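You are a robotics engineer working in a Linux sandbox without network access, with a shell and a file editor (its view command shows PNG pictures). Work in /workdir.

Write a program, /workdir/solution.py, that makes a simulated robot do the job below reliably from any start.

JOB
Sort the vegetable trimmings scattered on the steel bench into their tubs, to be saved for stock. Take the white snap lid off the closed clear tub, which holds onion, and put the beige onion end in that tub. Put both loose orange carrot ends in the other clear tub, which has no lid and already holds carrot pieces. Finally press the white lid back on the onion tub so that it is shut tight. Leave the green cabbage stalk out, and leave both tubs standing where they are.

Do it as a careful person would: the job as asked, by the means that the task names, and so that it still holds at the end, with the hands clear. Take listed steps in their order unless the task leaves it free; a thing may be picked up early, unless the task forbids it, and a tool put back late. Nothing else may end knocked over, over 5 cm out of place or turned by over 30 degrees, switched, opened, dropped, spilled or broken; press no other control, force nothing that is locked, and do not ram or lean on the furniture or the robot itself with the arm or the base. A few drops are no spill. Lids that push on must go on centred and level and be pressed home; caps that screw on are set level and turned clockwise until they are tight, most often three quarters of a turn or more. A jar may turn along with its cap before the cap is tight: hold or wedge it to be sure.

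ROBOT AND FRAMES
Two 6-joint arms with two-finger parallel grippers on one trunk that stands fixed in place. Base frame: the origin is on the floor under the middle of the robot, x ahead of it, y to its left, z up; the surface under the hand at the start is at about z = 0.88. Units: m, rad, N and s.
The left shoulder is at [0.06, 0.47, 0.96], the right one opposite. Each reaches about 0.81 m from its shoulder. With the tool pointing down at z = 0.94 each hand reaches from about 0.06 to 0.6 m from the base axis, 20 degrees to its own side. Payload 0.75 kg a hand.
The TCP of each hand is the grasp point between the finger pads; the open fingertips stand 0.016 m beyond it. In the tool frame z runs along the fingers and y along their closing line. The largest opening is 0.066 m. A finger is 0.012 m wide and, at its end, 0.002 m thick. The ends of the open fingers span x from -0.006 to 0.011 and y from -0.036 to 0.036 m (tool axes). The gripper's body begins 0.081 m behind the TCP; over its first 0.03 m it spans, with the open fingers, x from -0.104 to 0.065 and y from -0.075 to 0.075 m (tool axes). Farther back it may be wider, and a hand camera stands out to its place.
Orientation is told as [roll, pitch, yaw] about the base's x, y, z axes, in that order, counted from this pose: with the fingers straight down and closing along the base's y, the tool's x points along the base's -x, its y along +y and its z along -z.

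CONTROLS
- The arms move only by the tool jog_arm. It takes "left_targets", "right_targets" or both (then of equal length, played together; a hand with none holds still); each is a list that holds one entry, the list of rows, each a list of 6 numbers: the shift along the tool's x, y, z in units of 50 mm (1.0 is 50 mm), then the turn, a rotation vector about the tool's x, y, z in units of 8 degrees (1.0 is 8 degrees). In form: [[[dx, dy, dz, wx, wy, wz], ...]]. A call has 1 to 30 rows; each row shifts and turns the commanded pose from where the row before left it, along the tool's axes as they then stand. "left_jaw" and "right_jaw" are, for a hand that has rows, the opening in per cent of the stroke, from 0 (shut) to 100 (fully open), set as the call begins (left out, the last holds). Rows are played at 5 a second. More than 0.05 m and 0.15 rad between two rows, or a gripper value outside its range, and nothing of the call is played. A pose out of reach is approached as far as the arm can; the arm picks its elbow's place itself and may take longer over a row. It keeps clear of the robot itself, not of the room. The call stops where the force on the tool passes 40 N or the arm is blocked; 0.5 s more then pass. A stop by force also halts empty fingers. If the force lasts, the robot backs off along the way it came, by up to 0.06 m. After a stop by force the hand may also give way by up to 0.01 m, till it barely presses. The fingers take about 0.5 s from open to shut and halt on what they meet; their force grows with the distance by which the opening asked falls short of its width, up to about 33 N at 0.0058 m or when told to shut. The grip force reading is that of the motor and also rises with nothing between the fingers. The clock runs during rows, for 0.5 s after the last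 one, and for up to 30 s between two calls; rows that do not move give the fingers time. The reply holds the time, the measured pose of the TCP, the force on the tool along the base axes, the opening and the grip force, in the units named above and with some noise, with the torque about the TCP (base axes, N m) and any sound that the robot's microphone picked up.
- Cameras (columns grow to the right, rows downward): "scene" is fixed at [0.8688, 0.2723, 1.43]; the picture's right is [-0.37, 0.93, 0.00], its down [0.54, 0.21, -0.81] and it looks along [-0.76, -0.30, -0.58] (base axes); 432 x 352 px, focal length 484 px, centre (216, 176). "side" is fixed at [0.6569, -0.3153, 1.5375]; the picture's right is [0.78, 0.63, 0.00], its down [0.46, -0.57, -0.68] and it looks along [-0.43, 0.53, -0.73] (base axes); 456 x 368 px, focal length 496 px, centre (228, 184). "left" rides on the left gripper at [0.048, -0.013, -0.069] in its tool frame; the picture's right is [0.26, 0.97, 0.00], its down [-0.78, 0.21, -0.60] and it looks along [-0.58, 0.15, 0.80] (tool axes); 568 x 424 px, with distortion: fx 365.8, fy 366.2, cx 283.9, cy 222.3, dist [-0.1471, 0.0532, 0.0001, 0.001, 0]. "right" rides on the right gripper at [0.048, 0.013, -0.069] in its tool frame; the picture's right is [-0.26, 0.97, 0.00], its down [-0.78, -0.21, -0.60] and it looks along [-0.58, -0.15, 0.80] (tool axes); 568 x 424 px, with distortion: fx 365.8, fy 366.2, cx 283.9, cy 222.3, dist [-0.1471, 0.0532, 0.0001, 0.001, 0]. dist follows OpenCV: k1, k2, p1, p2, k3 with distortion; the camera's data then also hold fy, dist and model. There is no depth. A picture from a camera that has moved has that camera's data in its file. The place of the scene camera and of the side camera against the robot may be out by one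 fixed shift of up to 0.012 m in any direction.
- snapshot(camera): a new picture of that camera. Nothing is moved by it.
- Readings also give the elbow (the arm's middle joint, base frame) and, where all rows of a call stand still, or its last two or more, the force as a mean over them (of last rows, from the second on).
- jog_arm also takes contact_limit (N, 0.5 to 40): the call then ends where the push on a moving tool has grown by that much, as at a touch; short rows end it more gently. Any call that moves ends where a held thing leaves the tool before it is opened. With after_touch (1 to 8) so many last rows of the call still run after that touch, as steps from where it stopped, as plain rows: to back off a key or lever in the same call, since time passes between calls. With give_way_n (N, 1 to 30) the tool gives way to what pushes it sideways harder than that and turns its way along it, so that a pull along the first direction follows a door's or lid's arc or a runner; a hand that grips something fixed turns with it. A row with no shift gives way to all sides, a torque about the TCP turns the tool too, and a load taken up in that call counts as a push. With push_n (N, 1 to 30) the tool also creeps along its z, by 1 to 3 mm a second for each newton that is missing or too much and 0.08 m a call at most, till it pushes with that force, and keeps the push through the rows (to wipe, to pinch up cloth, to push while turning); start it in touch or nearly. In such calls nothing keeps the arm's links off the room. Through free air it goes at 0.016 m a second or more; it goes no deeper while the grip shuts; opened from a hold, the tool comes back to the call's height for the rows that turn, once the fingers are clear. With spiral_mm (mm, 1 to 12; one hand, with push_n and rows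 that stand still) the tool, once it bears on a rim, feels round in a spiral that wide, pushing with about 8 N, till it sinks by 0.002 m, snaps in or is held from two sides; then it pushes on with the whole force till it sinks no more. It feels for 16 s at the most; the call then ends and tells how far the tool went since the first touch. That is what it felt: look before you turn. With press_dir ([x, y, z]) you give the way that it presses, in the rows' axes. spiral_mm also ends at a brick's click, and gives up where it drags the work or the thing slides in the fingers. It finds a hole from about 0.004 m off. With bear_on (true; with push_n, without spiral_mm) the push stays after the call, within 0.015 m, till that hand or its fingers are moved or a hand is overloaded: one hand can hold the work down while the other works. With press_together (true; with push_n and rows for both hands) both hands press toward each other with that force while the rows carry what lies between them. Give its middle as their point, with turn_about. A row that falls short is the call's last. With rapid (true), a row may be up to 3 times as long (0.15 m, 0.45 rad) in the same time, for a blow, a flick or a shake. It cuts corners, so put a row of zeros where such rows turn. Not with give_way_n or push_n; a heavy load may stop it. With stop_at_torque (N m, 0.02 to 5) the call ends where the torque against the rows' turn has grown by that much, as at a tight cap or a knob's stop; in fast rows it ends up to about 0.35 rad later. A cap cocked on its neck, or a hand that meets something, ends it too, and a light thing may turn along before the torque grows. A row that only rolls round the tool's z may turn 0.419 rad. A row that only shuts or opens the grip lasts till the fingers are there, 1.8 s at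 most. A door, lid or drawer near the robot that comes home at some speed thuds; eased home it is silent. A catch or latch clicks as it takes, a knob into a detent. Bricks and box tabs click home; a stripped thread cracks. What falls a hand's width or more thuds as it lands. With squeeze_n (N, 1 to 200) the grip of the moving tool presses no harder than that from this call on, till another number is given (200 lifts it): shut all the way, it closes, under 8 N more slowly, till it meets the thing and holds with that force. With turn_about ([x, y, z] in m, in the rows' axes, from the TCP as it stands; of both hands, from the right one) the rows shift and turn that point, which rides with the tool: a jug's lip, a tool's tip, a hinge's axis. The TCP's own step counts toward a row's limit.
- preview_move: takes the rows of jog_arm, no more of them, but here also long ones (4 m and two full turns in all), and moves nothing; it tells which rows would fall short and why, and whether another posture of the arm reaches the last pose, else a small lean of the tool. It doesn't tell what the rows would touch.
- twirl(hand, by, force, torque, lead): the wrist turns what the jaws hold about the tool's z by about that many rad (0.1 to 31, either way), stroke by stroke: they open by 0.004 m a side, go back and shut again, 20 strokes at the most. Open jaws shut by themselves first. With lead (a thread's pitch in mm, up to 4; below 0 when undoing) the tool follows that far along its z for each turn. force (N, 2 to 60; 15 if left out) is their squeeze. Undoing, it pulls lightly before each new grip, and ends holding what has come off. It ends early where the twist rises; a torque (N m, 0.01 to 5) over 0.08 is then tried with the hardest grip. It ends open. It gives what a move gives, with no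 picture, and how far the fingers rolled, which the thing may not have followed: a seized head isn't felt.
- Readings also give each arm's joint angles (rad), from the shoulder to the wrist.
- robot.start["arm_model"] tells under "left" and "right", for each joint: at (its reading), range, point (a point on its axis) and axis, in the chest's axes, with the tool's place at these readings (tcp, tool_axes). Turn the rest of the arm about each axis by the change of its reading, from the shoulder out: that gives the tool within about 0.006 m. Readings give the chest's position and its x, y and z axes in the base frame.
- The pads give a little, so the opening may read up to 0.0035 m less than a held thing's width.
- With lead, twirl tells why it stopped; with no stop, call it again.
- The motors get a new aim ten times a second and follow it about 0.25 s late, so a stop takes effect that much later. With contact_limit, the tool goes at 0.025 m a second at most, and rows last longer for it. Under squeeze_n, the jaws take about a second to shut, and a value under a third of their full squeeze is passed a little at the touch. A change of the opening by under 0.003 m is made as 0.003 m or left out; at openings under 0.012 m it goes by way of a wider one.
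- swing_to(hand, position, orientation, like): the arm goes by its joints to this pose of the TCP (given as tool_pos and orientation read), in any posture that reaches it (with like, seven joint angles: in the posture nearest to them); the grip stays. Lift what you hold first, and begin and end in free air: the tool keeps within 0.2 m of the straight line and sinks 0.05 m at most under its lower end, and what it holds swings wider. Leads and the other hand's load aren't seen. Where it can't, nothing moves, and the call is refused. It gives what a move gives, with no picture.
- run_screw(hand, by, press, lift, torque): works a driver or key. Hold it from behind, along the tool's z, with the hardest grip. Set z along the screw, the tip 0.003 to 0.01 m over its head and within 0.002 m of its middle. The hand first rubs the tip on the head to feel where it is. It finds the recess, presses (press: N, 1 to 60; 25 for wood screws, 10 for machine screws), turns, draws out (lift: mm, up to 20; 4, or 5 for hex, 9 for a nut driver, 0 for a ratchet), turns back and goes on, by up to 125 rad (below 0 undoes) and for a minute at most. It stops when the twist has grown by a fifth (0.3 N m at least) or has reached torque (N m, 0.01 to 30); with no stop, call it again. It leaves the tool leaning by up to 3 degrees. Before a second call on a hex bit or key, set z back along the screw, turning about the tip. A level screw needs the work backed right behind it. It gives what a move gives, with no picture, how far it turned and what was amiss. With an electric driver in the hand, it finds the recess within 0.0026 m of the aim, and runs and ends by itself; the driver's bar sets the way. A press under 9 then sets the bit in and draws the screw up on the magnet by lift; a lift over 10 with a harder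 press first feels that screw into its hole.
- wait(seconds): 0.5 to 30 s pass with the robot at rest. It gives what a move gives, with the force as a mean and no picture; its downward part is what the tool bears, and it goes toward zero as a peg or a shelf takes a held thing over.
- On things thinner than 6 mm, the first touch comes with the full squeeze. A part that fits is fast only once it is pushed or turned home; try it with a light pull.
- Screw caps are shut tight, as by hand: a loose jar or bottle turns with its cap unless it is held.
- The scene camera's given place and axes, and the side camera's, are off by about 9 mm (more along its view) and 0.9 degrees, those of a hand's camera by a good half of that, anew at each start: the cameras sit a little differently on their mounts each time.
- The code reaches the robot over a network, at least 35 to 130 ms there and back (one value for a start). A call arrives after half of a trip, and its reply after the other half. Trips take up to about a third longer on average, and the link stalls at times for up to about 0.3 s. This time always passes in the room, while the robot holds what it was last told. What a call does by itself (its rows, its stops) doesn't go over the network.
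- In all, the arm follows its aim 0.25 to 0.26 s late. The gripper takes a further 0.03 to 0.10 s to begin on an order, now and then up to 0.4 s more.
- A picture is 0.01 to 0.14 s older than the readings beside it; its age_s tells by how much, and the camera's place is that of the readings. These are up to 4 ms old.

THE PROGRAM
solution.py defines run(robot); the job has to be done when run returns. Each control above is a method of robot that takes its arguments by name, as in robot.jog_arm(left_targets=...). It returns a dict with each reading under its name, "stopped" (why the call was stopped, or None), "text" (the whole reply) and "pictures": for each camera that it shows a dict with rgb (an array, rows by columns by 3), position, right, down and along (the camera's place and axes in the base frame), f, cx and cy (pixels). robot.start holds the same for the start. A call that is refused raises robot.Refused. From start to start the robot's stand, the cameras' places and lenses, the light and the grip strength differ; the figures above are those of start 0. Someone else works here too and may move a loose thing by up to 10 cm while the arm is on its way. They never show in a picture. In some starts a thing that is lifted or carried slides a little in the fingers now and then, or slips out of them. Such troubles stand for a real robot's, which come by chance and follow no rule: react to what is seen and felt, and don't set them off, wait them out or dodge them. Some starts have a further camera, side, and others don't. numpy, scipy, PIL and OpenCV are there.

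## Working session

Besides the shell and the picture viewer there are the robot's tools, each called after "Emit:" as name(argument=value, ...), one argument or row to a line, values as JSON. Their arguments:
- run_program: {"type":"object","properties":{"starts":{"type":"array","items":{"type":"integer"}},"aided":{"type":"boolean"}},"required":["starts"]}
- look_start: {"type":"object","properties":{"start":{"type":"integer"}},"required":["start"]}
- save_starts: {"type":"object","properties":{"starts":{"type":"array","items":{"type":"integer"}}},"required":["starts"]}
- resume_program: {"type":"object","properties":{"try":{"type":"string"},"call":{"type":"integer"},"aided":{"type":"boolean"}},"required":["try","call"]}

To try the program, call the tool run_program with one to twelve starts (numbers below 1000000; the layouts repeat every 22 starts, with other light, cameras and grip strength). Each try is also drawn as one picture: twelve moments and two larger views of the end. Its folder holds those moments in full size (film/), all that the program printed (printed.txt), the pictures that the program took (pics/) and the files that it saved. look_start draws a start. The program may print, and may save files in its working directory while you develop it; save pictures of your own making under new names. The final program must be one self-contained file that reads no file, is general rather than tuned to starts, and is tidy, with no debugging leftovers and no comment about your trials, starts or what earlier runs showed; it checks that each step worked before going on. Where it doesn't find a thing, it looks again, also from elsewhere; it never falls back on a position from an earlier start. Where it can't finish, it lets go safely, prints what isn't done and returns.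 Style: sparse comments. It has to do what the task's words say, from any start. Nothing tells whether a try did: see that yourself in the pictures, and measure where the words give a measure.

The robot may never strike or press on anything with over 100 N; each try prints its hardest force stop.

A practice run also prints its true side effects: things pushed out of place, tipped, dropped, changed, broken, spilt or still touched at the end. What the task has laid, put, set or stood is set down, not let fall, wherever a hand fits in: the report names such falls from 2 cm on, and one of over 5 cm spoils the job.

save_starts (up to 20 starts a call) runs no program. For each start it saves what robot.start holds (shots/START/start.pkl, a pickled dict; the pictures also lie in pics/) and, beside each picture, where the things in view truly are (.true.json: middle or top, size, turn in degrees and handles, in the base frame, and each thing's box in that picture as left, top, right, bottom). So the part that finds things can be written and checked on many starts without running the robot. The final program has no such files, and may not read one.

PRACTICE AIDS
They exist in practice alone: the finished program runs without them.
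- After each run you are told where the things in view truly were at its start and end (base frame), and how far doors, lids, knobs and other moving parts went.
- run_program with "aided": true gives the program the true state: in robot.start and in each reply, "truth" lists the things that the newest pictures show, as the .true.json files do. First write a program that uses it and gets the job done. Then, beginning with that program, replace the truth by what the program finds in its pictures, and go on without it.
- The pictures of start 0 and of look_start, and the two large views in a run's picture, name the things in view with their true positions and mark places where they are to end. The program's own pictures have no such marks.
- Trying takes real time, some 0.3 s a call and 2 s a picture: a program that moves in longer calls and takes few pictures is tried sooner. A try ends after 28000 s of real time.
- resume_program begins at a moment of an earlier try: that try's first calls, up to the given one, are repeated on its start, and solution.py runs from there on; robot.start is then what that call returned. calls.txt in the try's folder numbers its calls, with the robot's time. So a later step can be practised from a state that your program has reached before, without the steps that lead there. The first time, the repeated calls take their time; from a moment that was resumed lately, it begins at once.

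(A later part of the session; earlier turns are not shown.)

```bash
cd /workdir && sed -n 1,520p solution.py
```

```text
"""Sorts the vegetable trimmings into their tubs and shuts the onion tub again."""
import itertools

import cv2
import numpy as np
from scipy.optimize import least_squares
from scipy.spatial.transform import Rotation

BENCH = .88
RIM = BENCH + .082
LID_Z = BENCH + .081
TUB_R, LID_R = .057, .061
UP = np.array([0., 0., 1.])
TIP = np.array([.0032, 0., .016])
OPEN = .066


class Failed(Exception):
    pass


def unit(v):
    return np.asarray(v, float) / np.linalg.norm(v)


def turn(v):
    return Rotation.from_rotvec(np.asarray(v, float)).as_matrix()


def turn_vector(R):
    return Rotation.from_matrix(R).as_rotvec()


def tilted(t):
    t = np.asarray(t, float)
    return turn(np.concatenate([t, 0 * t[..., :1]], -1))


def squared_up(M):
    u, _, v = np.linalg.svd(M)
    return u @ v


def heading(az):
    return np.array([np.cos(np.radians(az)), np.sin(np.radians(az)), 0.])


def bearing(v):
    return np.degrees(np.arctan2(v[1], v[0]))


def apart(a, b):
    return np.hypot(a[0] - b[0], a[1] - b[1])


def at_height(p, z):
    return np.array([p[0], p[1], z])


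def pointing(az, dip, roll=0.):
    """Tool axes with the fingers along az and dip degrees below level; at roll 0 they close level."""
    z = heading(az) * np.cos(np.radians(dip)) - UP * np.sin(np.radians(dip))
    y = heading(az + 90)
    return np.column_stack([np.cross(y, z), y, z]) @ turn(UP * np.radians(roll))


def tool_reading(reply, name):
    R = Rotation.from_euler('xyz', reply[name + '_orientation']).as_matrix() @ np.diag([-1., 1., -1.])
    return np.array(reply[name + '_tool_pos']), R


# Arms

class Arm:
    """One arm's kinematics. Its true joint angles are the read ones plus `offset`."""

    STIFFNESS = np.array([120., 230., 230., 70., 60., 30.])
    DEAD_BAND = np.array([[4, -4], [36, 4], [15, -3], [6, -5], [12, -2], [5, -5]]) / 1000.

    def __init__(self, start, name):
        model, chest = start['arm_model'][name], np.array(start['chest position'])
        self.name, self.side = name, 1 if name == 'left' else -1
        self.joints = [i for i, axis in enumerate(model['axis']) if any(axis)]
        self.home = np.array(model['at'])[self.joints]
        self.limits = np.array(model['range'])[self.joints]
        self.points = np.array(model['point'])[self.joints] + chest
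        self.axes = np.array([unit(model['axis'][i]) for i in self.joints])
        self.tcp, self.tool = np.array(model['tcp']) + chest, squared_up(np.array(model['tool_axes']).T)
        self.shoulder = self.points[1]
        self.offset, self.lag, self.load = np.zeros(6), self.DEAD_BAND.copy(), np.zeros(6)
        self.held, self.facing = None, -90 * self.side
        self.take_readings(start)
        self.command = self.read.copy()
        self.eye = Eye(start['pictures'][name], *tool_reading(start, name))

    def take_readings(self, reply):
        angles = np.array(reply[self.name + '_joint angles'])[self.joints]
        self.read = self.solve(*tool_reading(reply, self.name), angles, margin=-.1)[0]
        self.width = reply[self.name + '_width']

    @property
    def q(self):
        return self.read + self.offset

    def pose(self, q=None):
        return self.chain(self.q if q is None else q)[:2]

    def chain(self, q):
        R, t, axes, points = np.eye(3), np.zeros(3), [], []
        for axis, point, step in zip(self.axes, self.points, turn(self.axes * (q - self.home)[:, None])):
            axes.append(R @ axis)
            points.append(R @ point + t)
            R, t = R @ step, R @ (point - step @ point) + t
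        p, axes, points = R @ self.tcp + t, np.array(axes), np.array(points)
        return p, R @ self.tool, np.vstack([np.cross(axes, p - points).T, axes.T]), points

    def solve(self, p, R, q, margin=.06):
        for _ in range(50):
            now, axes, J, _ = self.chain(q)
            miss = np.r_[p - now, .3 * turn_vector(R @ axes.T)]
            if np.linalg.norm(miss) < 1e-5:
                break
            J[3:] *= .3
            step = np.linalg.solve(J.T @ J + 1e-5 * np.eye(6), J.T @ miss)
            q = np.clip(q + step / max(1, np.abs(step).max() / .4), self.limits[:, 0] + margin, self.limits[:, 1] - margin)
        return q, np.linalg.norm(miss)

    def stretch(self, p, R):
        """Distance from shoulder to wrist. The force reading grows steeply as the arm straightens."""
        return np.linalg.norm(p + R @ self.tool.T @ (self.points[4] - self.tcp) - self.shoulder)

    def posture(self, p, R):
        """Joint angles for a pose with the elbow up and the wrist bent down, or None."""
        waist = -np.radians(bearing(p - .24 * R[:, 2] - self.shoulder))
        for forearm in (0., 1.6, -1.6):
            q = np.array([waist, .3, 1.3, forearm, 1.3, 0.])
            axes = self.pose(q)[1]
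            q[5] = np.clip(np.arctan2(axes[:, 0] @ R[:, 1] - axes[:, 1] @ R[:, 0],
                                      axes[:, 0] @ R[:, 0] + axes[:, 1] @ R[:, 1]), -2.9, 2.9)
            q, miss = self.solve(p, R, q, margin=.1)
            if miss < 1e-4 and q[4] > .25 and abs(q[3]) < 2.4:
                return q
        return None

    def line(self, p, R, step=.025, rows=None, start=None, about=TIP):
        q = self.q if start is None else start
        p0, R0 = self.pose(q)
        w = turn_vector(R0.T @ R)
        rows = rows or int(np.ceil(max(np.linalg.norm(p - p0) / step, np.linalg.norm(w) / .1, 1)))
        path = []
        for s in np.arange(1, rows + 1) / rows:
            axes = R0 @ turn(w * s)
            q = self.solve((p0 + R0 @ about) * (1 - s) + (p + R @ about) * s - axes @ about, axes, q)[0]
            path.append(q)
        return path

    def sweep(self, q):
        """A path by the joints, raised where the hand would pass low over the tubs."""
        rows = int(np.ceil(max(np.abs((q - self.q) / [.06, .06, .08, .12, .11, .13]).max(), 1)))
        path, hand = list(np.linspace(self.q, q, rows + 1)), hand_points(self.width)
        poses = [self.pose(q) for q in path]
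        low = [p[2] + (hand @ R[2]).min() for p, R in poses]
        for i, (p, R) in enumerate(poses):
            floor = min(RIM + .04, low[0] + .015 * i, low[-1] + .015 * (rows - i))
            if low[i] < floor:
                path[i] = self.solve(p + UP * (floor - low[i]), R, path[i])[0]
        return path[1:]

    def give(self, q, load):
        _, R, J, _ = self.chain(q)
        return J.T @ np.r_[load[:3], np.cross(R @ load[3:], load[:3])] / self.STIFFNESS

    def rows(self, path, loads):
        """Rows along a joint path, led by each joint's dead band and by its give under the loads
        (each a force in base axes and its point in tool axes)."""
        lag = self.read - self.command + self.give(self.q, self.load)
        last, self.way, rows = self.q, np.zeros(6, int), []
        p0, R0 = self.pose(self.command)
        for i, (q, load) in enumerate(zip(path, loads)):
            moved = np.abs(q - last) > .001
            ahead = np.where(moved, q, path[min(i + 3, len(path) - 1)]) - last
            self.way = np.where(np.abs(ahead) > .001, np.sign(ahead), self.way).astype(int)
            last = np.where(moved, q, last)
            lag = np.choose(self.way + 1, [self.lag[:, 0], lag, self.lag[:, 1]])
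            self.command = q - self.offset - lag + self.give(q, load)
            p, R = self.pose(self.command)
            w = turn_vector(R0.T @ R)
            n = int(np.ceil(max(np.linalg.norm(p - p0) / .048, np.linalg.norm(w) / .145, 1)))
            rows += [[*((R0 @ turn(w * j / n)).T @ (p - p0) / n / .05), *(np.degrees(w) / n / 8)] for j in range(n)]
            p0, R0 = p, R
        self.load, self.far = load, np.abs(path[-1] - self.q).max() > .15
        return rows

    def learn_lag(self):
        for j in np.nonzero(self.way)[0]:
            edge = int(self.way[j] > 0)
            self.lag[j, slice(None) if self.far else edge] += self.read[j] - self.command[j] - self.lag[j, edge]

    def lower_tip(self):
        """The lower fingertip, in tool axes, of a hand that lies on its side."""
        return TIP + [0, self.side * self.width / 2, 0]

    def fingertip(self):
        p, R = self.pose()
        return p + R @ self.lower_tip()


# Cameras

def sample(image, uv):
    grid = np.asarray(uv, np.float32).reshape(-1, uv.shape[-2], 2)
    values = [cv2.remap(image, grid[i:i + 30000], None, cv2.INTER_LINEAR, borderMode=cv2.BORDER_REPLICATE)
              for i in range(0, len(grid), 30000)]
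    return np.concatenate(values).reshape(uv.shape[:-1] + image.shape[2:])


def find_edges(image, uv, normals, reach, sign):
    """Strongest step along each normal (sign 1: brighter outward, 0: either) and its strength."""
    t = np.arange(-reach - 1, reach + 1.01, .5)
    v = sample(image, uv[:, None] + t[None, :, None] * normals[:, None])
    g, t, k = v[:, 4:] - v[:, :-4], t[2:-2], np.arange(len(uv))
    g = np.where(sign == 0, np.abs(g), np.maximum(sign * g, .3 * np.abs(g)))
    i = np.clip(np.argmax(g * (1 - .4 * (t / reach) ** 2), 1), 1, len(t) - 2)
    a, b, c = g[k, i - 1], g[k, i], g[k, i + 1]
    fine = np.clip(.5 * (a - c) / np.minimum(a - 2 * b + c, -1e-6), -1, 1)
    return uv + (t[i] + .5 * fine)[:, None] * normals, b


class Camera:
    def __init__(self, picture):
        self.rgb = picture['rgb']
        self.p = np.array(picture['position'], float)
        self.R = squared_up(np.column_stack([picture['right'], picture['down'], picture['along']]))
        self.K = np.array([[picture['f'], 0, picture['cx']], [0, picture.get('fy', picture['f']), picture['cy']], [0, 0, 1.]])
        self.dist = np.array(picture.get('dist', np.zeros(5)), float)
        self.light = np.log(self.rgb.astype(np.float32).mean(2) + 20)

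    def project(self, points):
        c = (np.asarray(points, float) - self.p) @ self.R
        x, y = np.moveaxis(np.clip(c[..., :2] / np.maximum(c[..., 2:], 1e-3), -3, 3), -1, 0)
        k1, k2, p1, p2, k3 = self.dist
        r2 = x * x + y * y
        gain = 1 + r2 * (k1 + r2 * (k2 + r2 * k3))
        bent = [x * gain + 2 * p1 * x * y + p2 * (r2 + 2 * x * x), y * gain + p1 * (r2 + 2 * y * y) + 2 * p2 * x * y]
        return np.stack(bent, -1) * np.diag(self.K)[:2] + self.K[:2, 2]

    def outward(self, points, along, inside):
        """Pixels of outline points and their normals, pointing away from the inside points."""
        uv = self.project(points)
        n = (self.project(points + along * 1e-4) - uv)[:, ::-1] * [-1, 1]
        n /= np.linalg.norm(n, axis=1, keepdims=True) + 1e-12
        return uv, n * np.where(((uv - self.project(inside)) * n).sum(1) < 0, -1, 1)[:, None]


class Eye:
    """The hand camera's place on the tool, corrected by the outline of the open fingers."""

    def __init__(self, picture, p, R):
        cam = Camera(picture)
        p0, R0 = R.T @ (cam.p - p), R.T @ cam.R
        points, along, inside = [], [], []
        for s in (-1, 1):
            a, b = np.array([-.0017, s * OPEN / 2, .016]), np.array([.0082, s * OPEN / 2, .016])
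            edges = ((a, b - a, 8), (a, .025 * np.array([-.343, s * .09, -1]), 12),
                     (b + [0, s * .002, 0], .022 * np.array([.209, s * .41, -1]), 12))
            for origin, span, n in edges:
                points += list(origin + span * np.linspace(.12, .87, n)[:, None])
                along += [unit(span)] * n
                inside += [[.002, s * (OPEN / 2 + .002), .006]] * n
        points, along, inside = np.array(points), np.array(along), np.array(inside)

        def placed(x):
            cam.p, cam.R = p0 + x[:3], turn(x[3:]) @ R0
            return cam

        grey = cv2.GaussianBlur(cam.rgb.astype(np.float32).mean(2), (0, 0), .8)
        light, x = np.log(grey + 8), np.zeros(6)
        n = placed(x).outward(points, along, inside)[1]
        shifts = np.array(list(itertools.product(np.arange(-.0135, .0136, .0015), repeat=3)))
        uv = cam.project(points[None] - shifts[:, None])
        x[:3] = shifts[np.argmax(np.clip(sample(light, uv + 4 * n) - sample(light, uv - 4 * n), -.5, .8).mean(1))]
        for reach in (8, 4, 3):
            uv, n = placed(x).outward(points, along, inside)
            edge, strength = find_edges(grey, uv, n, reach, 1)
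            fit = least_squares(lambda x: np.r_[((placed(x).project(points) - edge) * n).sum(1) * (strength > 8) / .3,
                                                x / np.repeat([.006, .005], 3)], x, loss='soft_l1', x_scale=.005)
            x = fit.x
        self.quality = np.mean((np.abs(fit.fun[:len(points)]) < 3) & (strength > 8))
        self.p, self.R = placed(x).p, cam.R


class View(Camera):
    """A hand camera's picture; `free` marks the pixels that the fingers and what they hold leave open."""

    def __init__(self, picture, arm):
        super().__init__(picture)
        self.arm, self.read = arm, arm.read.copy()
        self.p, self.R = arm.eye.p, arm.eye.R
        free = np.ones(self.light.shape, np.uint8)
        for s, span in itertools.product((-1, 1), ((0, .025), (.025, .05), (.05, .062))):
            corners = np.array([[x, s * (arm.width / 2 + y), .017 - back] for back in span
                                for x in (-.003 - .35 * back, .009 + .25 * back) for y in (.09 * back - .001, .003 + .45 * back)])
            cv2.fillConvexPoly(free, cv2.convexHull(self.project(corners).astype(np.int32)), 0)
        if arm.held is not None:
            cv2.fillConvexPoly(free, cv2.convexHull(self.project(arm.held).astype(np.int32)), 0)
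        self.free = cv2.erode(free, np.ones((5, 5)), borderValue=0, borderType=cv2.BORDER_CONSTANT).astype(np.float32)
        self.place()

    def place(self, offset=None):
        p, R = self.arm.pose(self.read + (self.arm.offset if offset is None else offset))
        self.p, self.R = p + R @ self.arm.eye.p, R @ self.arm.eye.R
        return self


# Tubs and lid

# Round shapes about the middle of a seated lid. A ring is: radius, height, the side of it that shows,
# contrast (-1: darker outward, 0: either), weight in the search, weight in the last fit.
SKIRT = (.0597, -.0037, 'near', -1, 1, 1)
LID = dict(rings=[SKIRT, (.0597, .005, 'far', -1, 1, 1), (.0597, .0048, 'near', -1, .6, 0), (.0548, .005, 'far', 1, .6, 0)],
           wall=None, probes=[(.0597, .005)], white=True)
SHUT_TUB = dict(LID, rings=LID['rings'] + [(.0497, -.0784, 'near', 0, .5, .5)], wall=(.0495, -.0784, .0557, -.005))
OPEN_TUB = dict(rings=[(.0565, .001, 'both', 0, 1, 1), (.0494, -.0784, 'far', -1, 1, 1), (.0497, -.0784, 'near', 0, 1, 1)],
                wall=SHUT_TUB['wall'], probes=[(.0565, .001), (.0494, -.0784)], white=False)
CIRCLE = np.array([heading(a) for a in range(0, 360, 5)])


def outline(view, shape, centre, tilt):
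    """Points on the shape's outline (own axes), their normals in the picture, and contrast and weights."""
    axes = tilted(tilt)
    eye, parts = (view.p - centre) @ axes, []
    for r, h, side, *weights in shape['rings']:
        facing = (CIRCLE @ eye - r) / np.linalg.norm(eye)
        shown = {'near': facing > .03, 'far': (facing < -.03) & (eye[2] > h + .002), 'both': np.abs(facing) > .03}[side]
        for e in CIRCLE[shown]:
            inside = e * r if side == 'near' and h < 0 else UP * (h + {'near': .004, 'far': -.004, 'both': 0}[side])
            parts.append([e * r + UP * h, np.cross(UP, e), inside, weights])
    if shape['wall']:
        r0, h0, r1, h1 = shape['wall']
        cosine = (r0 + (r1 - r0) * (eye[2] - h0) / (h1 - h0)) / max(np.hypot(*eye[:2]), 1e-6)
        for s in (-1, 1) if abs(cosine) < .95 else ():
            e = heading(bearing(eye) + s * np.degrees(np.arccos(cosine)))
            low, span = e * r0 + UP * h0, e * (r1 - r0) + UP * (h1 - h0)
            parts += [[low + span * t, unit(span), UP * (low + span * t)[2], (0, .5, .5)] for t in np.linspace(.08, .8, 9)]
    points, along, inside, weights = np.array(parts).transpose(1, 0, 2)
    return points, view.outward(centre + points @ axes.T, along @ axes.T, centre + inside @ axes.T)[1], weights


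def contrast(step, sign):
    return np.where(sign == 0, np.tanh(np.abs(step) / .047), np.maximum(np.tanh(sign * step / .07), .5 * np.tanh(np.abs(step) / .07)))


def unevenness(view, centres):
    """Spread of the brightness over level lids at these centres."""
    uv = view.project(centres + np.r_[CIRCLE[::4] * .044, CIRCLE[::9] * .024] + UP * .003)
    seen, light = sample(view.free, uv) + 1e-6, sample(cv2.GaussianBlur(view.light, (0, 0), 1.5), uv)
    mean = np.average(light, 1, seen)
    return np.sqrt(np.average((light - mean[:, None]) ** 2, 1, seen))


class Fit:
    """The pose of a round shape that best matches a view, near a guess with the given spreads."""

    def __init__(self, view, shape, centre, spread, tilt_spread, tilt=(0, 0), tries=14):
        self.view, self.shape = view, shape
        self.guess, self.spread = np.r_[centre, tilt], np.r_[np.ones(3) * spread, tilt_spread, tilt_spread]
        self.sharp = cv2.GaussianBlur(view.light, (0, 0), .8)
        poses = [self.hunt(shape, tries)]
        if SKIRT in shape['rings']:
            in_shade = dict(shape, rings=[ring for ring in shape['rings'] if ring is not SKIRT])
            poses.append(self.hunt(in_shade, tries))
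        x = self.settle(shape, max(poses, key=self.merit), (3, 2, 2), 2)
        self.centre, self.tilt = x[:3], x[3:]
        self.good = self.share > .58 and len(self.points) >= 24

    def hunt(self, shape, tries):
        noise, best, scatter = np.random.default_rng(0).standard_normal((2000, 5)), self.guess, np.eye(5)
        for blur, reaches, count in ((3, (12, 8, 5, 3), tries), (1.5, (4, 3), 6), (1.2, (3, 3), 4)):
            poses, image = best + noise @ scatter.T * self.spread, cv2.GaussianBlur(self.view.light, (0, 0), blur)
            scores = self.score(poses, outline(self.view, shape, best[:3], best[3:]), image, 1.6 * blur)
            poses = [self.settle(shape, x, reaches, 1) for x in [best, *poses[np.argsort(-scores)[:count]]]]
            best = max(poses, key=lambda x: self.sharp_score(shape, x))
            scatter = np.linalg.cholesky(np.linalg.inv(self.sensitivity / blur ** 2 + np.eye(5)))
        return best

    def merit(self, x):
        return self.sharp_score(self.shape, self.settle(self.shape, x, (3, 2, 2), 2)) + 60 * self.share

    def sharp_score(self, shape, x):
        return self.score(x[None], outline(self.view, shape, x[:3], x[3:]), self.sharp, 1.2)[0]

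    def is_plain(self):
        """True for the even white of a lid, false for the inside of an open tub."""
        return unevenness(self.view, self.centre[None, None])[0] < .065

    def misses(self, centre):
        """How many pixels the found edges lie off an upright shape at this centre."""
        return ((self.view.project(centre + self.points) - self.edges) * self.normals).sum(1)

    def pixels(self, poses, points):
        return self.view.project(poses[:, None, :3] + np.einsum('nij,pj->npi', tilted(poses[:, 3:]), points))

    def score(self, poses, shape, image, gap):
        points, normals, weights = shape
        uv = self.pixels(poses, points)
        value = contrast(sample(image, uv + gap * normals) - sample(image, uv - gap * normals), weights[:, 0])
        seen = sample(self.view.free, uv)
        return (value * seen + .45 * (1 - seen)) @ weights[:, 1] - .5 * (((poses - self.guess) / self.spread) ** 2).sum(1)

    def settle(self, shape, x, reaches, column):
        points, normals, weights = outline(self.view, shape, x[:3], x[3:])
        for reach in reaches:
            uv = self.pixels(x + np.r_[np.zeros((1, 5)), np.diag(self.spread) * .01], points)
            J = ((uv[1:] - uv[0]) * normals).sum(2).T * 100
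            edges, strength = find_edges(self.sharp, uv[0], normals, reach, weights[:, :1] * (reach > 2.5))
            miss, step = ((edges - uv[0]) * normals).sum(1), np.zeros(5)
            seen = (sample(self.view.free, uv[0]) > .99) & (weights[:, column] > 0)
            for scale in (reach, reach / 2, reach / 4):
                w = seen * weights[:, column] * np.clip(strength / .05, 0, 1) / max(.6, reach / 4) ** 2
                w = w / (1 + ((miss - J @ step) / scale) ** 2)
                step = np.linalg.solve(J.T @ (J * w[:, None]) + np.eye(5), J.T @ (w * miss) + (self.guess - x) / self.spread)
            x = x + step * self.spread
        self.sensitivity = J.T @ J / len(J)
        kept = seen & (np.abs(miss - J @ step) < max(.9, .25 / np.linalg.norm(x[:3] - self.view.p))) & (strength > .012)
        self.share = kept.sum() / max(seen.sum(), 1)
        self.points, self.normals, self.edges = points[kept], normals[kept], edges[kept]
        return x


def search(view, shape):
    """The best few fits of an upright shape anywhere within reach on the bench."""
    grid = np.stack(np.meshgrid(np.arange(.18, .66, .003), np.arange(-.5, .6, .003), [LID_Z], indexing='ij'), -1)[:, :, 0]
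    shown = sample(view.free, view.project(grid)) > 0
    if not shown.any():
        return []
    centres, votes = grid[shown][:, None], 0
    image = cv2.GaussianBlur(view.light, (0, 0), 2)
    slope = np.dstack(np.gradient(image)[::-1])
    for r, h in shape['probes']:
        uv = view.project(centres + CIRCLE[::2] * r + UP * h)
        along = np.roll(uv, 1, 1) - np.roll(uv, -1, 1)
        along /= np.linalg.norm(along, axis=2, keepdims=True) + 1e-9
        g = sample(slope, uv)
        power = (g ** 2).sum(2)
        votes += ((power - 2 * (g * along).sum(2) ** 2) / (power + .005 ** 2) * sample(view.free, uv)).mean(1)
    if shape['white']:
        votes -= 4 * unevenness(view, centres)
    total = np.zeros(shown.shape, np.float32)
    total[shown] = votes
    peaks = (total == cv2.dilate(total, np.ones((13, 13)))) & (total > .15)
    fits = [Fit(view, shape, c, .008, .04, tries=6) for c in grid[peaks][np.argsort(-total[peaks])[:3]]]
    fits = [f for f in fits if f.good and (not shape['white'] or f.is_plain())]
    return sorted(fits, key=lambda f: -f.share * len(f.points))


def calibrate(arms, groups):
    """Finds the joint offsets at which all fits of a group show one upright thing; returns the things' centres."""
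    spread = np.radians([1., .7, .8, 2.5, 2., 2.5])
    first = np.array([at_height(group[-1].centre, LID_Z) for group in groups])

    def unpack(x):
        return {arm: x[6 * i:6 * i + 6] * spread for i, arm in enumerate(arms)}, first + x[12:].reshape(-1, 3) * [.05, .05, .001]

    def misses(x):
        offsets, centres = unpack(x)
        for fit in itertools.chain(*groups):
            fit.view.place(offsets[fit.view.arm])
        pixels = np.concatenate([fit.misses(centre) for group, centre in zip(groups, centres) for fit in group]) / 1.5
        return np.r_[.6 * pixels / (1 + pixels ** 2) ** .25, x]

    x = least_squares(misses, np.r_[np.concatenate([arm.offset / spread for arm in arms]), np.zeros(first.size)]).x
    misses(x)
    offsets, centres = unpack(x)
    for arm in arms:
        arm.offset = offsets[arm]
    return centres


# Trimmings, and hand poses to take and release them

def log_colour(view):
    return np.log(cv2.GaussianBlur(view.rgb.astype(np.float32), (0, 0), 1) + 8)


def white_of(fit):
    uv = fit.view.project(fit.centre + CIRCLE * .035 + UP * .003)
    return np.median(sample(log_colour(fit.view), uv)[sample(fit.view.free, uv) > 0], 0)


class Piece:
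    def __init__(self, kind, points, whole, redness):
        self.kind, self.whole, self.redness, self.centre = kind, whole, redness, points.mean(0)
        self.points = points[::9] - self.centre
        self.across = bearing(np.linalg.eigh(np.cov(points[:, :2].T))[1][:, 0])

    def width(self, az):
        return np.ptp(self.points @ heading(az))


def find_pieces(view, white, tubs):
    """Trimmings in a view, by colour and size on a map of the bench with 1 mm cells."""
    grid = np.stack(np.meshgrid(np.arange(.14, .68, .001), np.arange(-.35, .65, .001), [BENCH + .01], indexing='ij'), -1)[:, :, 0]
    uv = view.project(grid)
    r, g, b = np.moveaxis(sample(log_colour(view), uv) - white, -1, 0)
    red, yellow, seen = r - g, g - b, sample(view.free, uv) > .99
    plain = seen.copy()
    for tub, h in itertools.product(tubs, np.linspace(BENCH + .01, RIM, 8)):
        crossing = grid + (view.p - grid) * (h - grid[0, 0, 2]) / (view.p[2] - grid[0, 0, 2])
        plain &= np.linalg.norm(crossing[..., :2] - tub[:2], axis=-1) > TUB_R - .004
    colours = dict(carrot=(red > .25) & (yellow > .27), onion=(red > 0) & (red < .22) & (yellow > .125) & (yellow < .4),
                   cabbage=(red <= 0) & (yellow > .125) & (yellow < .4))
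    disc, pieces = cv2.getStructuringElement(cv2.MORPH_ELLIPSE, (9, 9)), []
    bright_yellow = cv2.erode(((red < .22) & (yellow > .42) & seen).astype(np.uint8), disc)
    mirrored_yellow = cv2.dilate(bright_yellow, disc, iterations=4) > 0
    for kind, mask in colours.items():
        mask = cv2.morphologyEx((mask & seen).astype(np.uint8), cv2.MORPH_OPEN, disc)
        count, labels = cv2.connectedComponents(cv2.morphologyEx(mask, cv2.MORPH_CLOSE, disc))
        for label in range(1, count):
            blob = (labels == label).astype(np.uint8)
            around = cv2.dilate(blob, disc) > 0
```

```bash
cd /workdir && sed -n 520,860p solution.py
```

```text
            around = cv2.dilate(blob, disc) > 0
            points, whole = grid[blob > 0], plain[around].all()
            if not (450 if whole else 200) < len(points) < 3600:
                continue
            ring = (cv2.dilate(blob, disc, iterations=2) > around) & seen
            if not ring.any() or np.median(yellow[blob > 0]) < np.percentile(yellow[ring], 40) + .08:
                continue
            if kind != 'carrot' and mirrored_yellow[blob > 0].any():
                continue
            pieces.append(Piece(kind, points, whole, np.median(red[blob > 0])))
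    return [piece for piece in pieces if min(apart(piece.centre, tub) for tub in tubs) > TUB_R]


def hand_points(width):
    fingers = [[x, s * (width / 2 + .002 + .45 * min(back, .065)), .016 - back] for s in (-1, 1) for back in np.arange(0, .09, .005)
               for x in (-.002 - .35 * min(back, .065), .003, .008 + .25 * min(back, .065))]
    rail = itertools.product((-.03, 0, .03), np.linspace(-.075, .075, 7), (-.081, -.111))
    mount = itertools.product(np.linspace(-.104, .065, 9), (-.04, 0, .04), (-.081, -.111))
    camera = itertools.product((.035, .065), (-.035, 0, .035), (-.062,))
    return np.array([*fingers, *rail, *mount, *camera])


def clearance(points, solids=(), inside=None):
    """Least gap from a set of points to upright cylinders (centre, radius, top) and to the wall of the tub it reaches into."""
    gaps = [np.ones(points.shape[:-1])]
    for centre, radius, top in solids:
        out, over = np.linalg.norm(points[..., :2] - centre[:2], axis=-1) - radius, points[..., 2] - top
        gaps.append(np.where((out > 0) & (over > 0), np.hypot(out, over), np.maximum(out, over)))
    if inside is not None:
        over = points[..., 2] - RIM
        room = TUB_R - .002 + .085 * np.minimum(over, 0) - np.linalg.norm(points[..., :2] - inside[:2], axis=-1)
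        gaps.append(np.where((room > 0) & (over > 0), np.hypot(room, over), np.maximum(room, over)))
    return np.min(gaps, (0, -1))


def excess(value, limit, scale):
    return (np.maximum(value - limit, 0) / scale) ** 2


def cheapest(arm, options):
    """The first reachable of (cost, p, R, ...) by cost, counting the arm's stretch and the turn of the hand."""
    now = arm.pose()[1]
    costs = [cost + excess(arm.stretch(p, R), .53, .018) + .3 * np.linalg.norm(turn_vector(R.T @ now)) for cost, p, R, *_ in options]
    for i in np.argsort(costs)[:150]:
        _, p, R, *rest = options[i]
        q = arm.posture(p, R)
        if q is not None and arm.solve(p + way_out(R) * .1, R, q)[1] < 1e-4 and abs(q[5]) < 2.7:
            return p, R, *rest
    raise Failed('no hand pose reaches there')


def way_out(R):
    return unit(.5 * UP - R[:, 2])


def plan_grasp(arm, piece, solids):
    options = []
    for twist, flip, lean, cant in itertools.product((0, -15, 15, -30, 30, -50, 50), (0, 180), range(-40, 41, 10), (0, -8, 8, -18, 18)):
        opening = min(OPEN, piece.width(piece.across + twist) + .028)
        R = pointing(piece.across + twist + flip - 90, 90 - lean) @ turn([np.radians(cant), 0, 0])
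        points = hand_points(opening) @ R.T
        p = at_height(piece.centre, BENCH - (hand_points(opening - .028) @ R[2]).min())
        p[:2] -= R[:2, 2] * (p[2] - piece.centre[2]) / -R[2, 2] + R[:2, 0] * TIP[0]
        gap = min(clearance(p + points + way_out(R) * back, solids) for back in (0, .03, .06))
        options.append(((twist / 20) ** 2 + (lean / 25) ** 2 + (cant / 5) ** 2 + excess(-gap, -.012, .004), p, R, opening))
    return cheapest(arm, options)


def plan_release(arm, tub, solids):
    """A hand pose that holds the piece as low in the tub as the fingers fit."""
    options, hand = [], hand_points(arm.width + .006)
    spots = np.array(list(itertools.product(np.arange(-.024, .025, .006), np.arange(-.024, .025, .006), np.arange(0, .035, .005))))
    for lean, roll, skew in itertools.product(range(5, 41, 5), range(-180, 180, 30), (-20, 0, 20)):
        R = pointing(bearing(tub - arm.shoulder) + skew, 90 - lean, roll)
        fingers, piece = hand @ R.T, arm.held @ R.T
        p = at_height(tub, BENCH + .024 - piece[:, 2].min()) + spots
        cost = excess(-clearance(p[:, None] + fingers, solids, tub), -.005, .0015) + excess(-clearance(p[:, None] + piece, (), tub), -.005, .0015)
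        cost += ((p[:, 2] + piece[:, 2].mean() - BENCH - .02) / .012) ** 2 + (spots[:, :2] ** 2).sum(1) / .025 ** 2
        options.append((cost.min(), p[cost.argmin()], R))
    return cheapest(arm, options)


class Rig:
    """Both arms: moves, pictures and what was heard."""

    def __init__(self, robot):
        self.robot = robot
        self.left, self.right = self.arms = Arm(robot.start, 'left'), Arm(robot.start, 'right')
        self.sounds = ''

    def play(self, paths, jaw=None, loads=None, touching=False, hold=0, **options):
        """Plays joint paths together; False if the robot stopped short."""
        rows = {arm: arm.rows(path, loads[arm] if loads else np.zeros((len(path), 6))) for arm, path in paths.items()}
        count = max(map(len, rows.values())) + hold
        for first in range(0, count, 30):
            for arm in rows:
                options[arm.name + '_targets'] = [(rows[arm] + [[0.] * 6] * count)[first:min(first + 30, count)]]
                if jaw is not None:
                    options[arm.name + '_jaw'] = float(np.clip(100 * jaw / OPEN, 0, 100))
            reply = self.robot.jog_arm(**options)
            self.sounds += ' '.join(line for line in reply['text'].split('\n') if line.startswith('heard'))
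            for arm in self.arms:
                arm.take_readings(reply)
            if reply['stopped']:
                for arm in rows:
                    arm.load, arm.lag = np.zeros(6), arm.DEAD_BAND.copy()
                    arm.command = arm.read - ('measured one' not in reply['stopped']) * arm.DEAD_BAND.mean(1)
                return False
        if not touching and not loads:
            for arm in rows:
                arm.learn_lag()
        return True

    def move(self, arm, p, R, step=.025, **options):
        return self.play({arm: arm.line(p, R, step)}, **options)

    def shift(self, arm, by, **options):
        p, R = arm.pose()
        return self.move(arm, p + by, R, **options)

    def grip(self, arm, jaw, hold=4, **options):
        return self.play({arm: [arm.q]}, jaw=jaw, hold=hold, touching=True, **options)

    def press(self, arm, p, R, force, point=TIP):
        return self.play({arm: arm.line(p, R, rows=2)}, loads={arm: [np.r_[force, point]] * 2})

    def travel(self, arm, p, R, **options):
        q = arm.posture(p, R)
        if q is None:
            raise Failed(f'the {arm.name} arm cannot reach where it has to go')
        if not self.play({arm: arm.sweep(q)}, **options):
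            self.shift(arm, UP * .03)
            if not self.play({arm: arm.sweep(q)}, **options):
                raise Failed(f'the {arm.name} arm is blocked')

    def park(self, arm):
        az = -20 * arm.side
        self.travel(arm, at_height(arm.shoulder, BENCH + .27) + heading(az) * .26, pointing(az, 90), jaw=OPEN)

    def look(self, arm):
        picture = self.robot.snapshot(camera=arm.name)['pictures'][arm.name]
        if arm.eye.quality < .7 and arm.width > OPEN - .001:
            arm.eye = max(arm.eye, Eye(picture, *arm.pose(arm.read)), key=lambda eye: eye.quality)
        return View(picture, arm)

    def look_at(self, arm, target, distance, dip=90, roll=0, skew=0):
        """A picture with the target clear of the fingers and their load; the tool leans as far as the reach needs."""
        sight = arm.eye.R @ unit([0 if arm.held is None else .5, -.3, 1])
        for lean in range(0, 50, 5):
            R = pointing(bearing(target - arm.shoulder) + skew * arm.side, dip - lean, -roll * arm.side)
            p = target - R @ (sight * distance + arm.eye.p)
            if arm.stretch(p, R) < .53 and arm.posture(p, R) is not None:
                self.travel(arm, p, R, jaw=OPEN if arm.held is None else None)
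                return self.look(arm)
        return None


# The job

SURVEY = [(.40, 0.), (.40, .20), (.40, .38), (.30, .10), (.30, .28), (.52, .12), (.30, -.08), (.28, .45), (.52, .32)]
ANGLES = [dict(dip=85), dict(dip=65, roll=-70, skew=15), dict(dip=65, roll=80, skew=-10)]
STAND_OFF = (4, .11, .085, 35, 0)
CONTENTS = BENCH + .042


def inward(arm):
    return heading(arm.facing)


def seated(lid):
    return np.linalg.norm(lid.tilt) < np.radians(2.5)


class Job(Rig):
    def __init__(self, robot):
        super().__init__(robot)
        self.tubs, self.sightings, self.home, self.white = {}, [], None, None
        self.lid_edge = self.lid_slope = None
        self.to_do = {'open': 'take the lid off', 'onion': 'put the onion end in its tub',
                      'carrot': 'put both carrot ends in their tub', 'shut': 'press the lid back on'}

    # Finding the tubs and the lid

    def survey(self, arm):
        for x, y in SURVEY:
            view = self.look_at(arm, np.array([x, y * arm.side, BENCH]), .35)
            if view:
                yield view

    def around(self, arm, centre, distance=.24):
        for angle in ANGLES:
            view = self.look_at(arm, centre, distance, **angle)
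            if view:
                yield view

    def find_shut_tub(self):
        """Finds the lidded tub and, from several views of it, the arms' joint offsets."""
        for _ in range(3):
            for view in self.survey(self.left):
                for found in search(view, SHUT_TUB)[:2]:
                    if self.calibrate_on(found.centre):
                        return
        raise Failed('the tub with the white lid was not found')

    def calibrate_on(self, centre):
        group, before = [], [arm.offset for arm in self.arms]
        for arm in self.arms:
            fits = [Fit(view, SHUT_TUB, centre, .015, .06) for view in self.around(arm, centre - UP * .02)]
            self.park(arm)
            if sum(fit.good for fit in fits) < 2:
                break
            group += [fit for fit in fits if fit.good]
            centre = calibrate(self.arms, self.sightings + [group])[-1]
            if max(np.median(np.abs(fit.misses(centre))) for fit in group) > 4:
                break
        else:
            self.sightings.append(group)
            self.tubs['onion'], self.white = centre, white_of(group[0])
            return True
        self.left.offset, self.right.offset = before
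        return False

    def see_open_tub(self, view, centre):
        fit = Fit(view, OPEN_TUB, centre, [.01, .01, .003], .012)
        return at_height(fit.centre, LID_Z) if fit.good and len(fit.points) > (36 if fit.share > .8 else 55) else None

    def find_open_tub(self, kind):
        """Looks where the tub was last, then all over the bench, and once more with an empty hand."""
        def places():
            if kind in self.tubs:
                yield self.tubs[kind]
            for view in self.survey(self.left):
                for found in search(view, OPEN_TUB):
                    if all(apart(found.centre, tub) > .11 for other, tub in self.tubs.items() if other != kind):
                        yield at_height(found.centre, LID_Z)

        for place in places():
            for view in self.around(self.left, place - UP * .04, .25):
                centre = self.see_open_tub(view, place)
                if centre is not None:
                    self.tubs[kind] = centre
                    return centre
        if self.holds_piece():
            self.set_down_piece()
            return self.find_open_tub(kind)
        raise Failed(f'the open {kind} tub was not found')

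    def find_lid_on_tub(self):
        """The lid's pose as the right hand sees it, averaged over two views."""
        def places():
            yield self.tubs['onion']
            for view in self.survey(self.right):
                yield from (found.centre for found in search(view, SHUT_TUB))

        for place in places():
            fits = (Fit(view, LID, at_height(place, LID_Z + .002), [.016, .016, .003], .07) for view in self.around(self.right, place, .2))
            fits = list(itertools.islice((fit for fit in fits if fit.good and fit.is_plain()), 2))
            if len(fits) == 2 and apart(fits[0].centre, fits[1].centre) < .01:
                lid = fits[1]
                lid.centre, lid.tilt = (fits[0].centre + lid.centre) / 2, (fits[0].tilt + lid.tilt) / 2
                if seated(lid) or apart(lid.centre, self.tubs['onion']) > TUB_R:
                    self.tubs['onion'] = at_height(lid.centre, LID_Z)
                return lid
        raise Failed('the lid is not on its tub')

    # Taking the lid off

    def rim_pose(self, arm, centre, r, dz, dip):
        """The hand on its side, its lower fingertip r from the lid's axis and dz above its middle."""
        R = pointing(arm.facing, dip, -90 * arm.side)
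        return centre - inward(arm) * r + UP * dz - R @ arm.lower_tip(), R

    def choose_sides(self):
        """Turns the line between the two hands if their bodies would come down on the other tub."""
        def gap_facing(az):
            self.left.facing, self.right.facing = az, az + 180
            poses = [self.rim_pose(arm, self.tubs['onion'], .064, -.012, 14) for arm in self.arms]
            return min(-.002, *(clearance(p + hand_points(OPEN) @ R.T, self.solids(but='onion')) for p, R in poses))

        gap_facing(max((-79, -72, -86, -101, -65), key=gap_facing))

    def along_rim(self, centres, *stages, free=False):
        """Moves the lower fingertips through stages of (rows, r, dz, dip, inward push).
        Moves that are `free` of any touch teach the joints' dead bands."""
        paths, loads = {}, {}
        for arm, centre in centres.items():
            path, pushes = [arm.q], [arm.load[:3] @ inward(arm)]
            for rows, r, dz, dip, push in stages:
                path += arm.line(*self.rim_pose(arm, centre, r, dz, dip), rows=rows, start=path[-1], about=arm.lower_tip())
                pushes += list(np.linspace(pushes[-1], push, rows + 1)[1:])
            paths[arm], loads[arm] = path[1:], [np.r_[inward(arm) * push, arm.lower_tip()] for push in pushes[1:]]
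        self.play(paths, loads=None if free else loads)

    def reach_rim(self, arm):
        """Brings a fingertip up to the skirt; returns the lid's middle as this hand sees it, or None."""
        centre, fits = self.tubs['onion'], []
        self.travel(arm, *self.rim_pose(arm, centre, *STAND_OFF[1:4]), jaw=OPEN)
        for spread, r, dz, dip in ((.018, .105, .055, 22), (.007, .085, .035, 15), (.004, .072, -.005, 32)):
            fit = Fit(self.look(arm), SHUT_TUB, centre, spread, 3.5 * spread)
            if not fit.good or apart(fit.centre, centre) > 2.5 * spread:
                return None
            fits.append(fit)
            centre = calibrate(self.arms, self.sightings + [fits])[-1]
            self.move(arm, *self.rim_pose(arm, centre, r, dz, dip), step=.015)
        self.sightings.append(fits)
        return centre

    def reach_both_sides(self):
        self.choose_sides()
        centres = {}
        for arm in (self.right, self.left):
            centres[arm] = self.reach_rim(arm)
            if centres[arm] is None:
                return None
        # Close to the wall, the grippers' bodies have room to sink between the tubs.
        self.along_rim(centres, (3, .064, -.009, 32, 0), (5, .064, -.009, 14, 0))
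        return self.beside_rim(centres)

    def beside_rim(self, centres):
        """Holds both fingertips just off the skirt and finds the lid afresh; None if it is not there."""
        self.along_rim(centres, (4, .072, -.008, 14, 0), free=True)
        fits = {arm: Fit(self.look(arm), SHUT_TUB, centre, [.005, .005, .002], .012) for arm, centre in centres.items()}
        shifts = [fit.centre - centres[arm] for arm, fit in fits.items()]
        if not all(fit.good and fit.share > .7 for fit in fits.values()) or apart(*shifts) > .009 or np.abs(shifts).max() > .016:
            return None
        self.tubs['onion'] = at_height(fits[self.left].centre, LID_Z)
        if self.home is None:
            self.home = self.tubs['onion']
        return {arm: fit.centre for arm, fit in fits.items()}

    def leave_rim(self):
        for arm in self.arms:
            if arm.pose()[0][2] < RIM + .06:
                self.shift(arm, -inward(arm) * .016, step=.006, jaw=OPEN)
                self.shift(arm, UP * .09)
            self.park(arm)

    def pry(self, centres, push):
        """The lower fingertips hold the wall just under the skirt, and a turn of the wrists levers the lid up."""
        self.sounds = ''
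        for r in (.070, .063):
```

```bash
cd /workdir && sed -n 860,1190p solution.py
```

```text
        for r in (.070, .063):
            self.along_rim(centres, (3, r, -.010, 8, 0), free=True)
        for stage in ((3, .056, -.010, 8, 0), (4, .056, .001, 8, 0)):
            self.along_rim(centres, stage)
        back = inward(self.right) * np.clip((self.home - self.tubs['onion']) @ inward(self.right), -.004, .004)
        centres = {arm: centre + back for arm, centre in centres.items()}
        self.along_rim(centres, (3, .054, .001, 8, push))
        r = np.mean([(centre - arm.fingertip()) @ inward(arm) for arm, centre in centres.items()])
        if r > .048:
            self.along_rim(centres, (4, r, .001, 38, push), (1, r, .001, 38, push), (1, r, -.003, 38, 4), (4, .055, -.009, 8, 0))
        return 'pop' in self.sounds

    def pinch_lid(self, centres):
        """The left fingertip pins the loose lid inside the far rim while the right hand gets under the near edge."""
        left, right = self.arms
        pin, lift = {left: centres[left]}, {right: centres[right]}
        self.along_rim(pin, (4, .072, .02, 30, 0), (4, .046, .017, 38, 0), free=True)
        self.along_rim(pin, (4, .045, .008, 38, 0))
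        self.press(left, *self.rim_pose(left, centres[left], .045, .006, 38), -UP * 4, left.lower_tip())
        for r, dz in ((.080, -.010), (.073, -.010), (.073, .004), (.072, -.010), (.064, -.010)):
            self.along_rim(lift, (3, r, dz, 18, 0), free=True)
        for stage in ((3, .0555, -.010, 18, 0), (7, .055, .009, 18, 0), (4, .047, .009, 18, 0)):
            self.along_rim(lift, stage)
        self.grip(right, 0, squeeze_n=30)
        self.along_rim(pin, (3, .05, .03, 38, 0), STAND_OFF)
        self.lid_edge, self.lid_slope = np.array([.003, 0, 0]), np.radians(20)
        if self.holds_lid():
            self.along_rim(lift, (4, .032, .055, 12, 0), (4, .032, .095, 8, 0))
        return self.holds_lid()

    def holds_lid(self):
        return .003 < self.right.width < .014

    def open_tub(self):
        pushes, loose = [10, 12, 14, 16, 18, 20, 22, 25, 28], False
        for _ in range(6):
            centres = self.reach_both_sides()
            while centres and pushes and not loose:
                loose = self.pry(centres, pushes.pop(0))
                centres = self.beside_rim(centres)
            if centres and loose and self.pinch_lid(centres):
                self.shift(self.right, heading(-90) * .2, step=.015)
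                self.find_open_tub('onion')
                return
            self.leave_rim()
            if loose:
                self.centre_lid()
                self.park(self.right)
            elif pushes:
                self.find_shut_tub()
            else:
                break
        raise Failed('the lid did not come off')

    # Sorting

    def pieces(self, view):
        return find_pieces(view, self.white, self.tubs.values())

    def find_piece(self, kind):
        partly = None
        for view in self.survey(self.left):
            for piece in sorted(self.pieces(view), key=lambda piece: -piece.redness):
                if piece.kind == kind and piece.whole:
                    return piece
                if piece.kind == kind:
                    partly = piece
        return partly

    def find_leftover(self, kind):
        pieces = (piece for view in itertools.islice(self.survey(self.left), 3) for piece in self.pieces(view))
        return next((piece for piece in pieces if piece.kind == kind and piece.whole and piece.redness > .04), None)

    def solids(self, pieces=(), but=None):
        tubs = [(tub, TUB_R, RIM) for kind, tub in self.tubs.items() if kind != but]
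        return tubs + [(piece.centre, .018, BENCH + .02) for piece in pieces]

    def holds_piece(self):
        if not .008 < self.left.width < .05:
            self.left.held = None
        return self.left.held is not None

    def pick(self, piece):
        left, others = self.left, []
        for _ in range(4):
            p, R, opening = plan_grasp(left, piece, self.solids(others))
            self.travel(left, p + way_out(R) * .1, R, jaw=OPEN)
            others = self.pieces(self.look(left))
            alike = [other for other in others if other.kind == piece.kind]
            if not alike:
                return False
            last, piece = piece, min(alike, key=lambda other: apart(other.centre, piece.centre))
            others.remove(piece)
            if apart(last.centre, piece.centre) < .012 and abs(np.sin(np.radians(last.across - piece.across))) < .25:
                break
        else:
            return False
        p, R, opening = plan_grasp(left, piece, self.solids(others))
        self.travel(left, p + way_out(R) * .07, R, jaw=opening)
        self.move(left, p + way_out(R) * .025, R, step=.015)
        self.move(left, p, R, step=.008, touching=True)
        self.grip(left, 0, hold=5, squeeze_n=14)
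        outline = piece.points[cv2.convexHull(piece.points[:, :2].astype(np.float32), returnPoints=False)[:, 0]]
        left.held = (piece.centre + np.r_[outline * .7 - UP * .009, outline, outline * .7 + UP * .009] - p) @ R
        self.taken_at = p, R
        self.move(left, p + way_out(R) * .13, R, step=.015)
        return self.holds_piece()

    def hover_over(self, kind):
        """Brings the piece over its tub; returns the pose in which to let go of it."""
        left, sure = self.left, False
        for _ in range(4):
            if not self.holds_piece():
                break
            tub = self.tubs[kind]
            p, R = plan_release(left, tub, self.solids(but=kind))
            self.travel(left, p + way_out(R) * .12, R)
            seen = self.see_open_tub(self.look(left), tub)
            if seen is not None and apart(seen, tub) < .02:
                self.tubs[kind] = seen
                return p + seen - tub, R
            if sure:
                return p, R
            sure = apart(self.find_open_tub(kind), tub) < .01
        return None

    def put(self, kind):
        left, pose = self.left, self.hover_over(kind)
        if pose is None:
            return False
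        p, R = pose
        way = way_out(R)
        self.move(left, p + way * .075, R, step=.015)
        self.move(left, p + way * .035, R, step=.012)
        free = max(CONTENTS - (p + left.held @ R.T)[:, 2].min(), 0) if self.holds_piece() else .035
        self.move(left, p + way * free, R, step=.005, touching=True, contact_limit=35)
        if free > 0:
            self.move(left, p, R, step=.005, touching=True, contact_limit=5)
        above = left.pose()[0][2] - p[2] - free
        placed = self.holds_piece() and above < .015
        if placed:
            self.grip(left, left.width + .007)
            left.held = None
        self.move(left, p + way * .12, R, step=.012)
        return placed and self.stood_still(kind)

    def stood_still(self, kind):
        tub = self.tubs[kind]
        seen = self.see_open_tub(self.look(self.left), tub)
        return apart(self.find_open_tub(kind) if seen is None else seen, tub) < .025

    def sort(self, kind, count):
        """True once `count` pieces are in their tub and the bench shows no more of them."""
        for _ in range(count + 9):
            if not self.holds_piece():
                piece = self.find_piece(kind) if count > 0 else self.find_leftover(kind)
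                if piece is None:
                    return count <= 0
                if not self.pick(piece):
                    continue
            count -= self.put(kind)
        self.set_down_piece()
        return False

    def set_down_piece(self):
        if self.holds_piece():
            p, R = self.taken_at
            self.travel(self.left, p + way_out(R) * .1, R)
            self.move(self.left, p, R, step=.006, touching=True, contact_limit=8)
            self.grip(self.left, self.left.width + .015)
            self.left.held = None
            self.move(self.left, p + way_out(R) * .13, R)

    # Putting the lid back

    def see_held_lid(self):
        """Finds how the lid hangs in the right hand: its slope, and its near edge in tool axes."""
        (p, R), ahead = self.right.pose(), inward(self.right)
        tilt = np.cross(UP, ahead)[:2] * self.lid_slope
        fit = Fit(self.look(self.left), LID, p + R @ self.lid_edge + tilted(tilt) @ ahead * LID_R, .008, .09, tilt)
        across = tilted(fit.tilt) @ ahead
        if fit.share > .5:
            self.lid_edge, self.lid_slope = (fit.centre - across * LID_R - p) @ R * [1, 0, 1], -np.arcsin(across[2])

    def lid_pose(self, tub, lift):
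        """The right hand's pose with its fingertips over the near rim and the lid `lift` above touching it."""
        R = pointing(self.right.facing, 8, 90)
        edge = at_height(tub, RIM + .005 + lift + .08 * np.tan(self.lid_slope))
        tips = .063 - .05 * (1 - np.cos(self.lid_slope))
        return edge - inward(self.right) * (tips + TIP[2] - self.lid_edge[2]) - R @ self.lid_edge, R

    def lay_lid(self, tub):
        """Lays the lid on the rim, off centre, so that the lower finger can sink away beside the tub."""
        right = self.right
        self.move(right, *self.lid_pose(tub, .045), step=.015)
        for lift in (.016, .003):
            self.see_held_lid()
            self.move(right, *self.lid_pose(tub, lift), step=.005, touching=lift < .01)
        self.grip(right, .026)
        self.along_rim({right: tub}, (7, .064, -.002, 18, 0))
        self.grip(right, .05, hold=2)
        self.along_rim({right: tub}, (2, .066, -.017, 18, 0))
        self.along_rim({right: tub}, (4, .10, -.015, 22, 0), (4, .12, .085, 35, 0))
        self.park(self.left)

    def push_edge(self, centre, outward, way, low, brace=False):
        """Pushes the lid's `outward` side in by `way`, with shut fingertips at height `low`.
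        With `brace`, the other hand stands behind the tub where it can."""
        arm, other = sorted(self.arms, key=lambda arm: apart(arm.shoulder, centre + outward * .08))
        braced = {other: at_height(centre - outward * way, LID_Z)} if brace and outward @ inward(other) > .75 else {}
        R = pointing(bearing(centre - arm.shoulder), 52)
        points = (hand_points(0) - TIP) @ R.T
        lead = -(points[points[:, 2] < .012] @ outward).min()
        p = at_height(centre, low) + outward * (LID_R + lead) - R @ TIP
        if arm is self.left:
            self.park(other)
        self.travel(arm, p + outward * .026 + UP * .06, R, jaw=0)
        if braced:
            self.travel(other, *self.rim_pose(other, braced[other], *STAND_OFF[1:4]), jaw=OPEN)
            for rows, r in ((6, .08), (3, .068), (3, .056)):
                self.along_rim(braced, (rows, r, -.018, 35, 0), free=True)
        self.move(arm, p + outward * .026, R, step=.012)
        self.move(arm, p + outward * .014, R, step=.004)
        self.move(arm, p - outward * (way + (.005 if braced else .003)), R, step=.003, touching=True)
        self.shift(arm, outward * .012, step=.004, touching=True)
        self.shift(arm, UP * .07)
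        if braced:
            self.along_rim(braced, (4, .08, -.012, 35, 0), STAND_OFF)
        if braced or arm is self.left:
            self.park(self.left)

    def nudge(self, lid):
        """Pushes the lid's low, overhanging side toward the middle, till the skirt drops over the rim."""
        outward = unit([lid.tilt[1], -lid.tilt[0], 0])
        way = np.clip((lid.centre - self.tubs['onion']) @ outward, .004, .03)
        low = min(RIM - .007, lid.centre[2] - LID_R * np.linalg.norm(lid.tilt) - .003)
        self.push_edge(lid.centre, outward, way, low, brace=True)

    def centre_lid(self):
        for _ in range(5):
            lid = self.find_lid_on_tub()
            if seated(lid):
                return lid
            self.nudge(lid)
        return self.find_lid_on_tub()

    def press_lid(self, lid):
        right = self.right
        R = pointing(bearing(lid.centre - right.shoulder), 52)
        p = at_height(lid.centre, LID_Z + .006) - R @ TIP
        self.travel(right, p + UP * .06, R, jaw=0)
        self.move(right, p + UP * .02, R)
        self.move(right, p, R, step=.005, touching=True)
        for push in range(6, 34, 3):
            depth = right.pose()[0][2]
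            if depth < p[2] - .015 or not self.press(right, at_height(p, depth - .0005), R, -UP * push) or 'snap' in self.sounds:
                break
        self.shift(right, UP * .03, step=.01)
        self.shift(right, UP * .06)

    def shut_tub(self):
        self.sounds = ''
        if self.holds_lid():
            self.lay_lid(self.find_open_tub('onion'))
        for _ in range(4):
            self.press_lid(self.centre_lid())
            lid = self.find_lid_on_tub()
            if 'snap' in self.sounds and seated(lid):
                return
            self.nudge(lid)
        raise Failed('the lid did not snap shut')

    def slide_home(self):
        """Slides the shut tub back if the work on its lid has shifted it; True once it stands in its place."""
        for _ in range(4):
            tub, off = self.tubs['onion'], apart(self.tubs['onion'], self.home)
            if off < .02:
                return True
            outward, way = unit(tub - self.home), min(off, .035)
            self.push_edge(tub, outward, way, RIM - .007)
            self.tubs['onion'] = tub - outward * way
            self.find_lid_on_tub()
        return apart(self.tubs['onion'], self.home) < .02

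    def do(self):
        self.park(self.right)
        self.find_shut_tub()
        self.find_open_tub('carrot')
        self.park(self.left)
        self.open_tub()
        del self.to_do['open']
        for kind, count in (('onion', 1), ('carrot', 2)):
            if self.sort(kind, count):
                del self.to_do[kind]
        self.shut_tub()
        del self.to_do['shut']
        self.to_do['slide'] = 'leave the onion tub where it stood'
        if self.slide_home():
            del self.to_do['slide']

    def set_down_lid(self):
        """Lays the lid on its tub or, without one, on whatever is where the tub stood."""
        if not self.holds_lid():
            return
        try:
            self.lay_lid(self.find_open_tub('onion'))
        except Failed:
            p, R = at_height(self.home, BENCH + .06) - inward(self.right) * .06, pointing(self.right.facing, 20, 90)
            self.move(self.right, p + UP * .12, R)
            self.move(self.right, p, R, step=.005, touching=True, contact_limit=5)
            self.grip(self.right, .03)

    def clear_hands(self):
        for step in (self.set_down_piece, self.set_down_lid, self.leave_rim):
            try:
                step()
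            except (Failed, self.robot.Refused) as why:
                print('While letting go:', why)


def run(robot):
    job = Job(robot)
    try:
        job.do()
    except (Failed, robot.Refused) as why:
        print('Stopped:', why)
    job.clear_hands()
    for step in job.to_do.values():
        print('Not done:', step)
```

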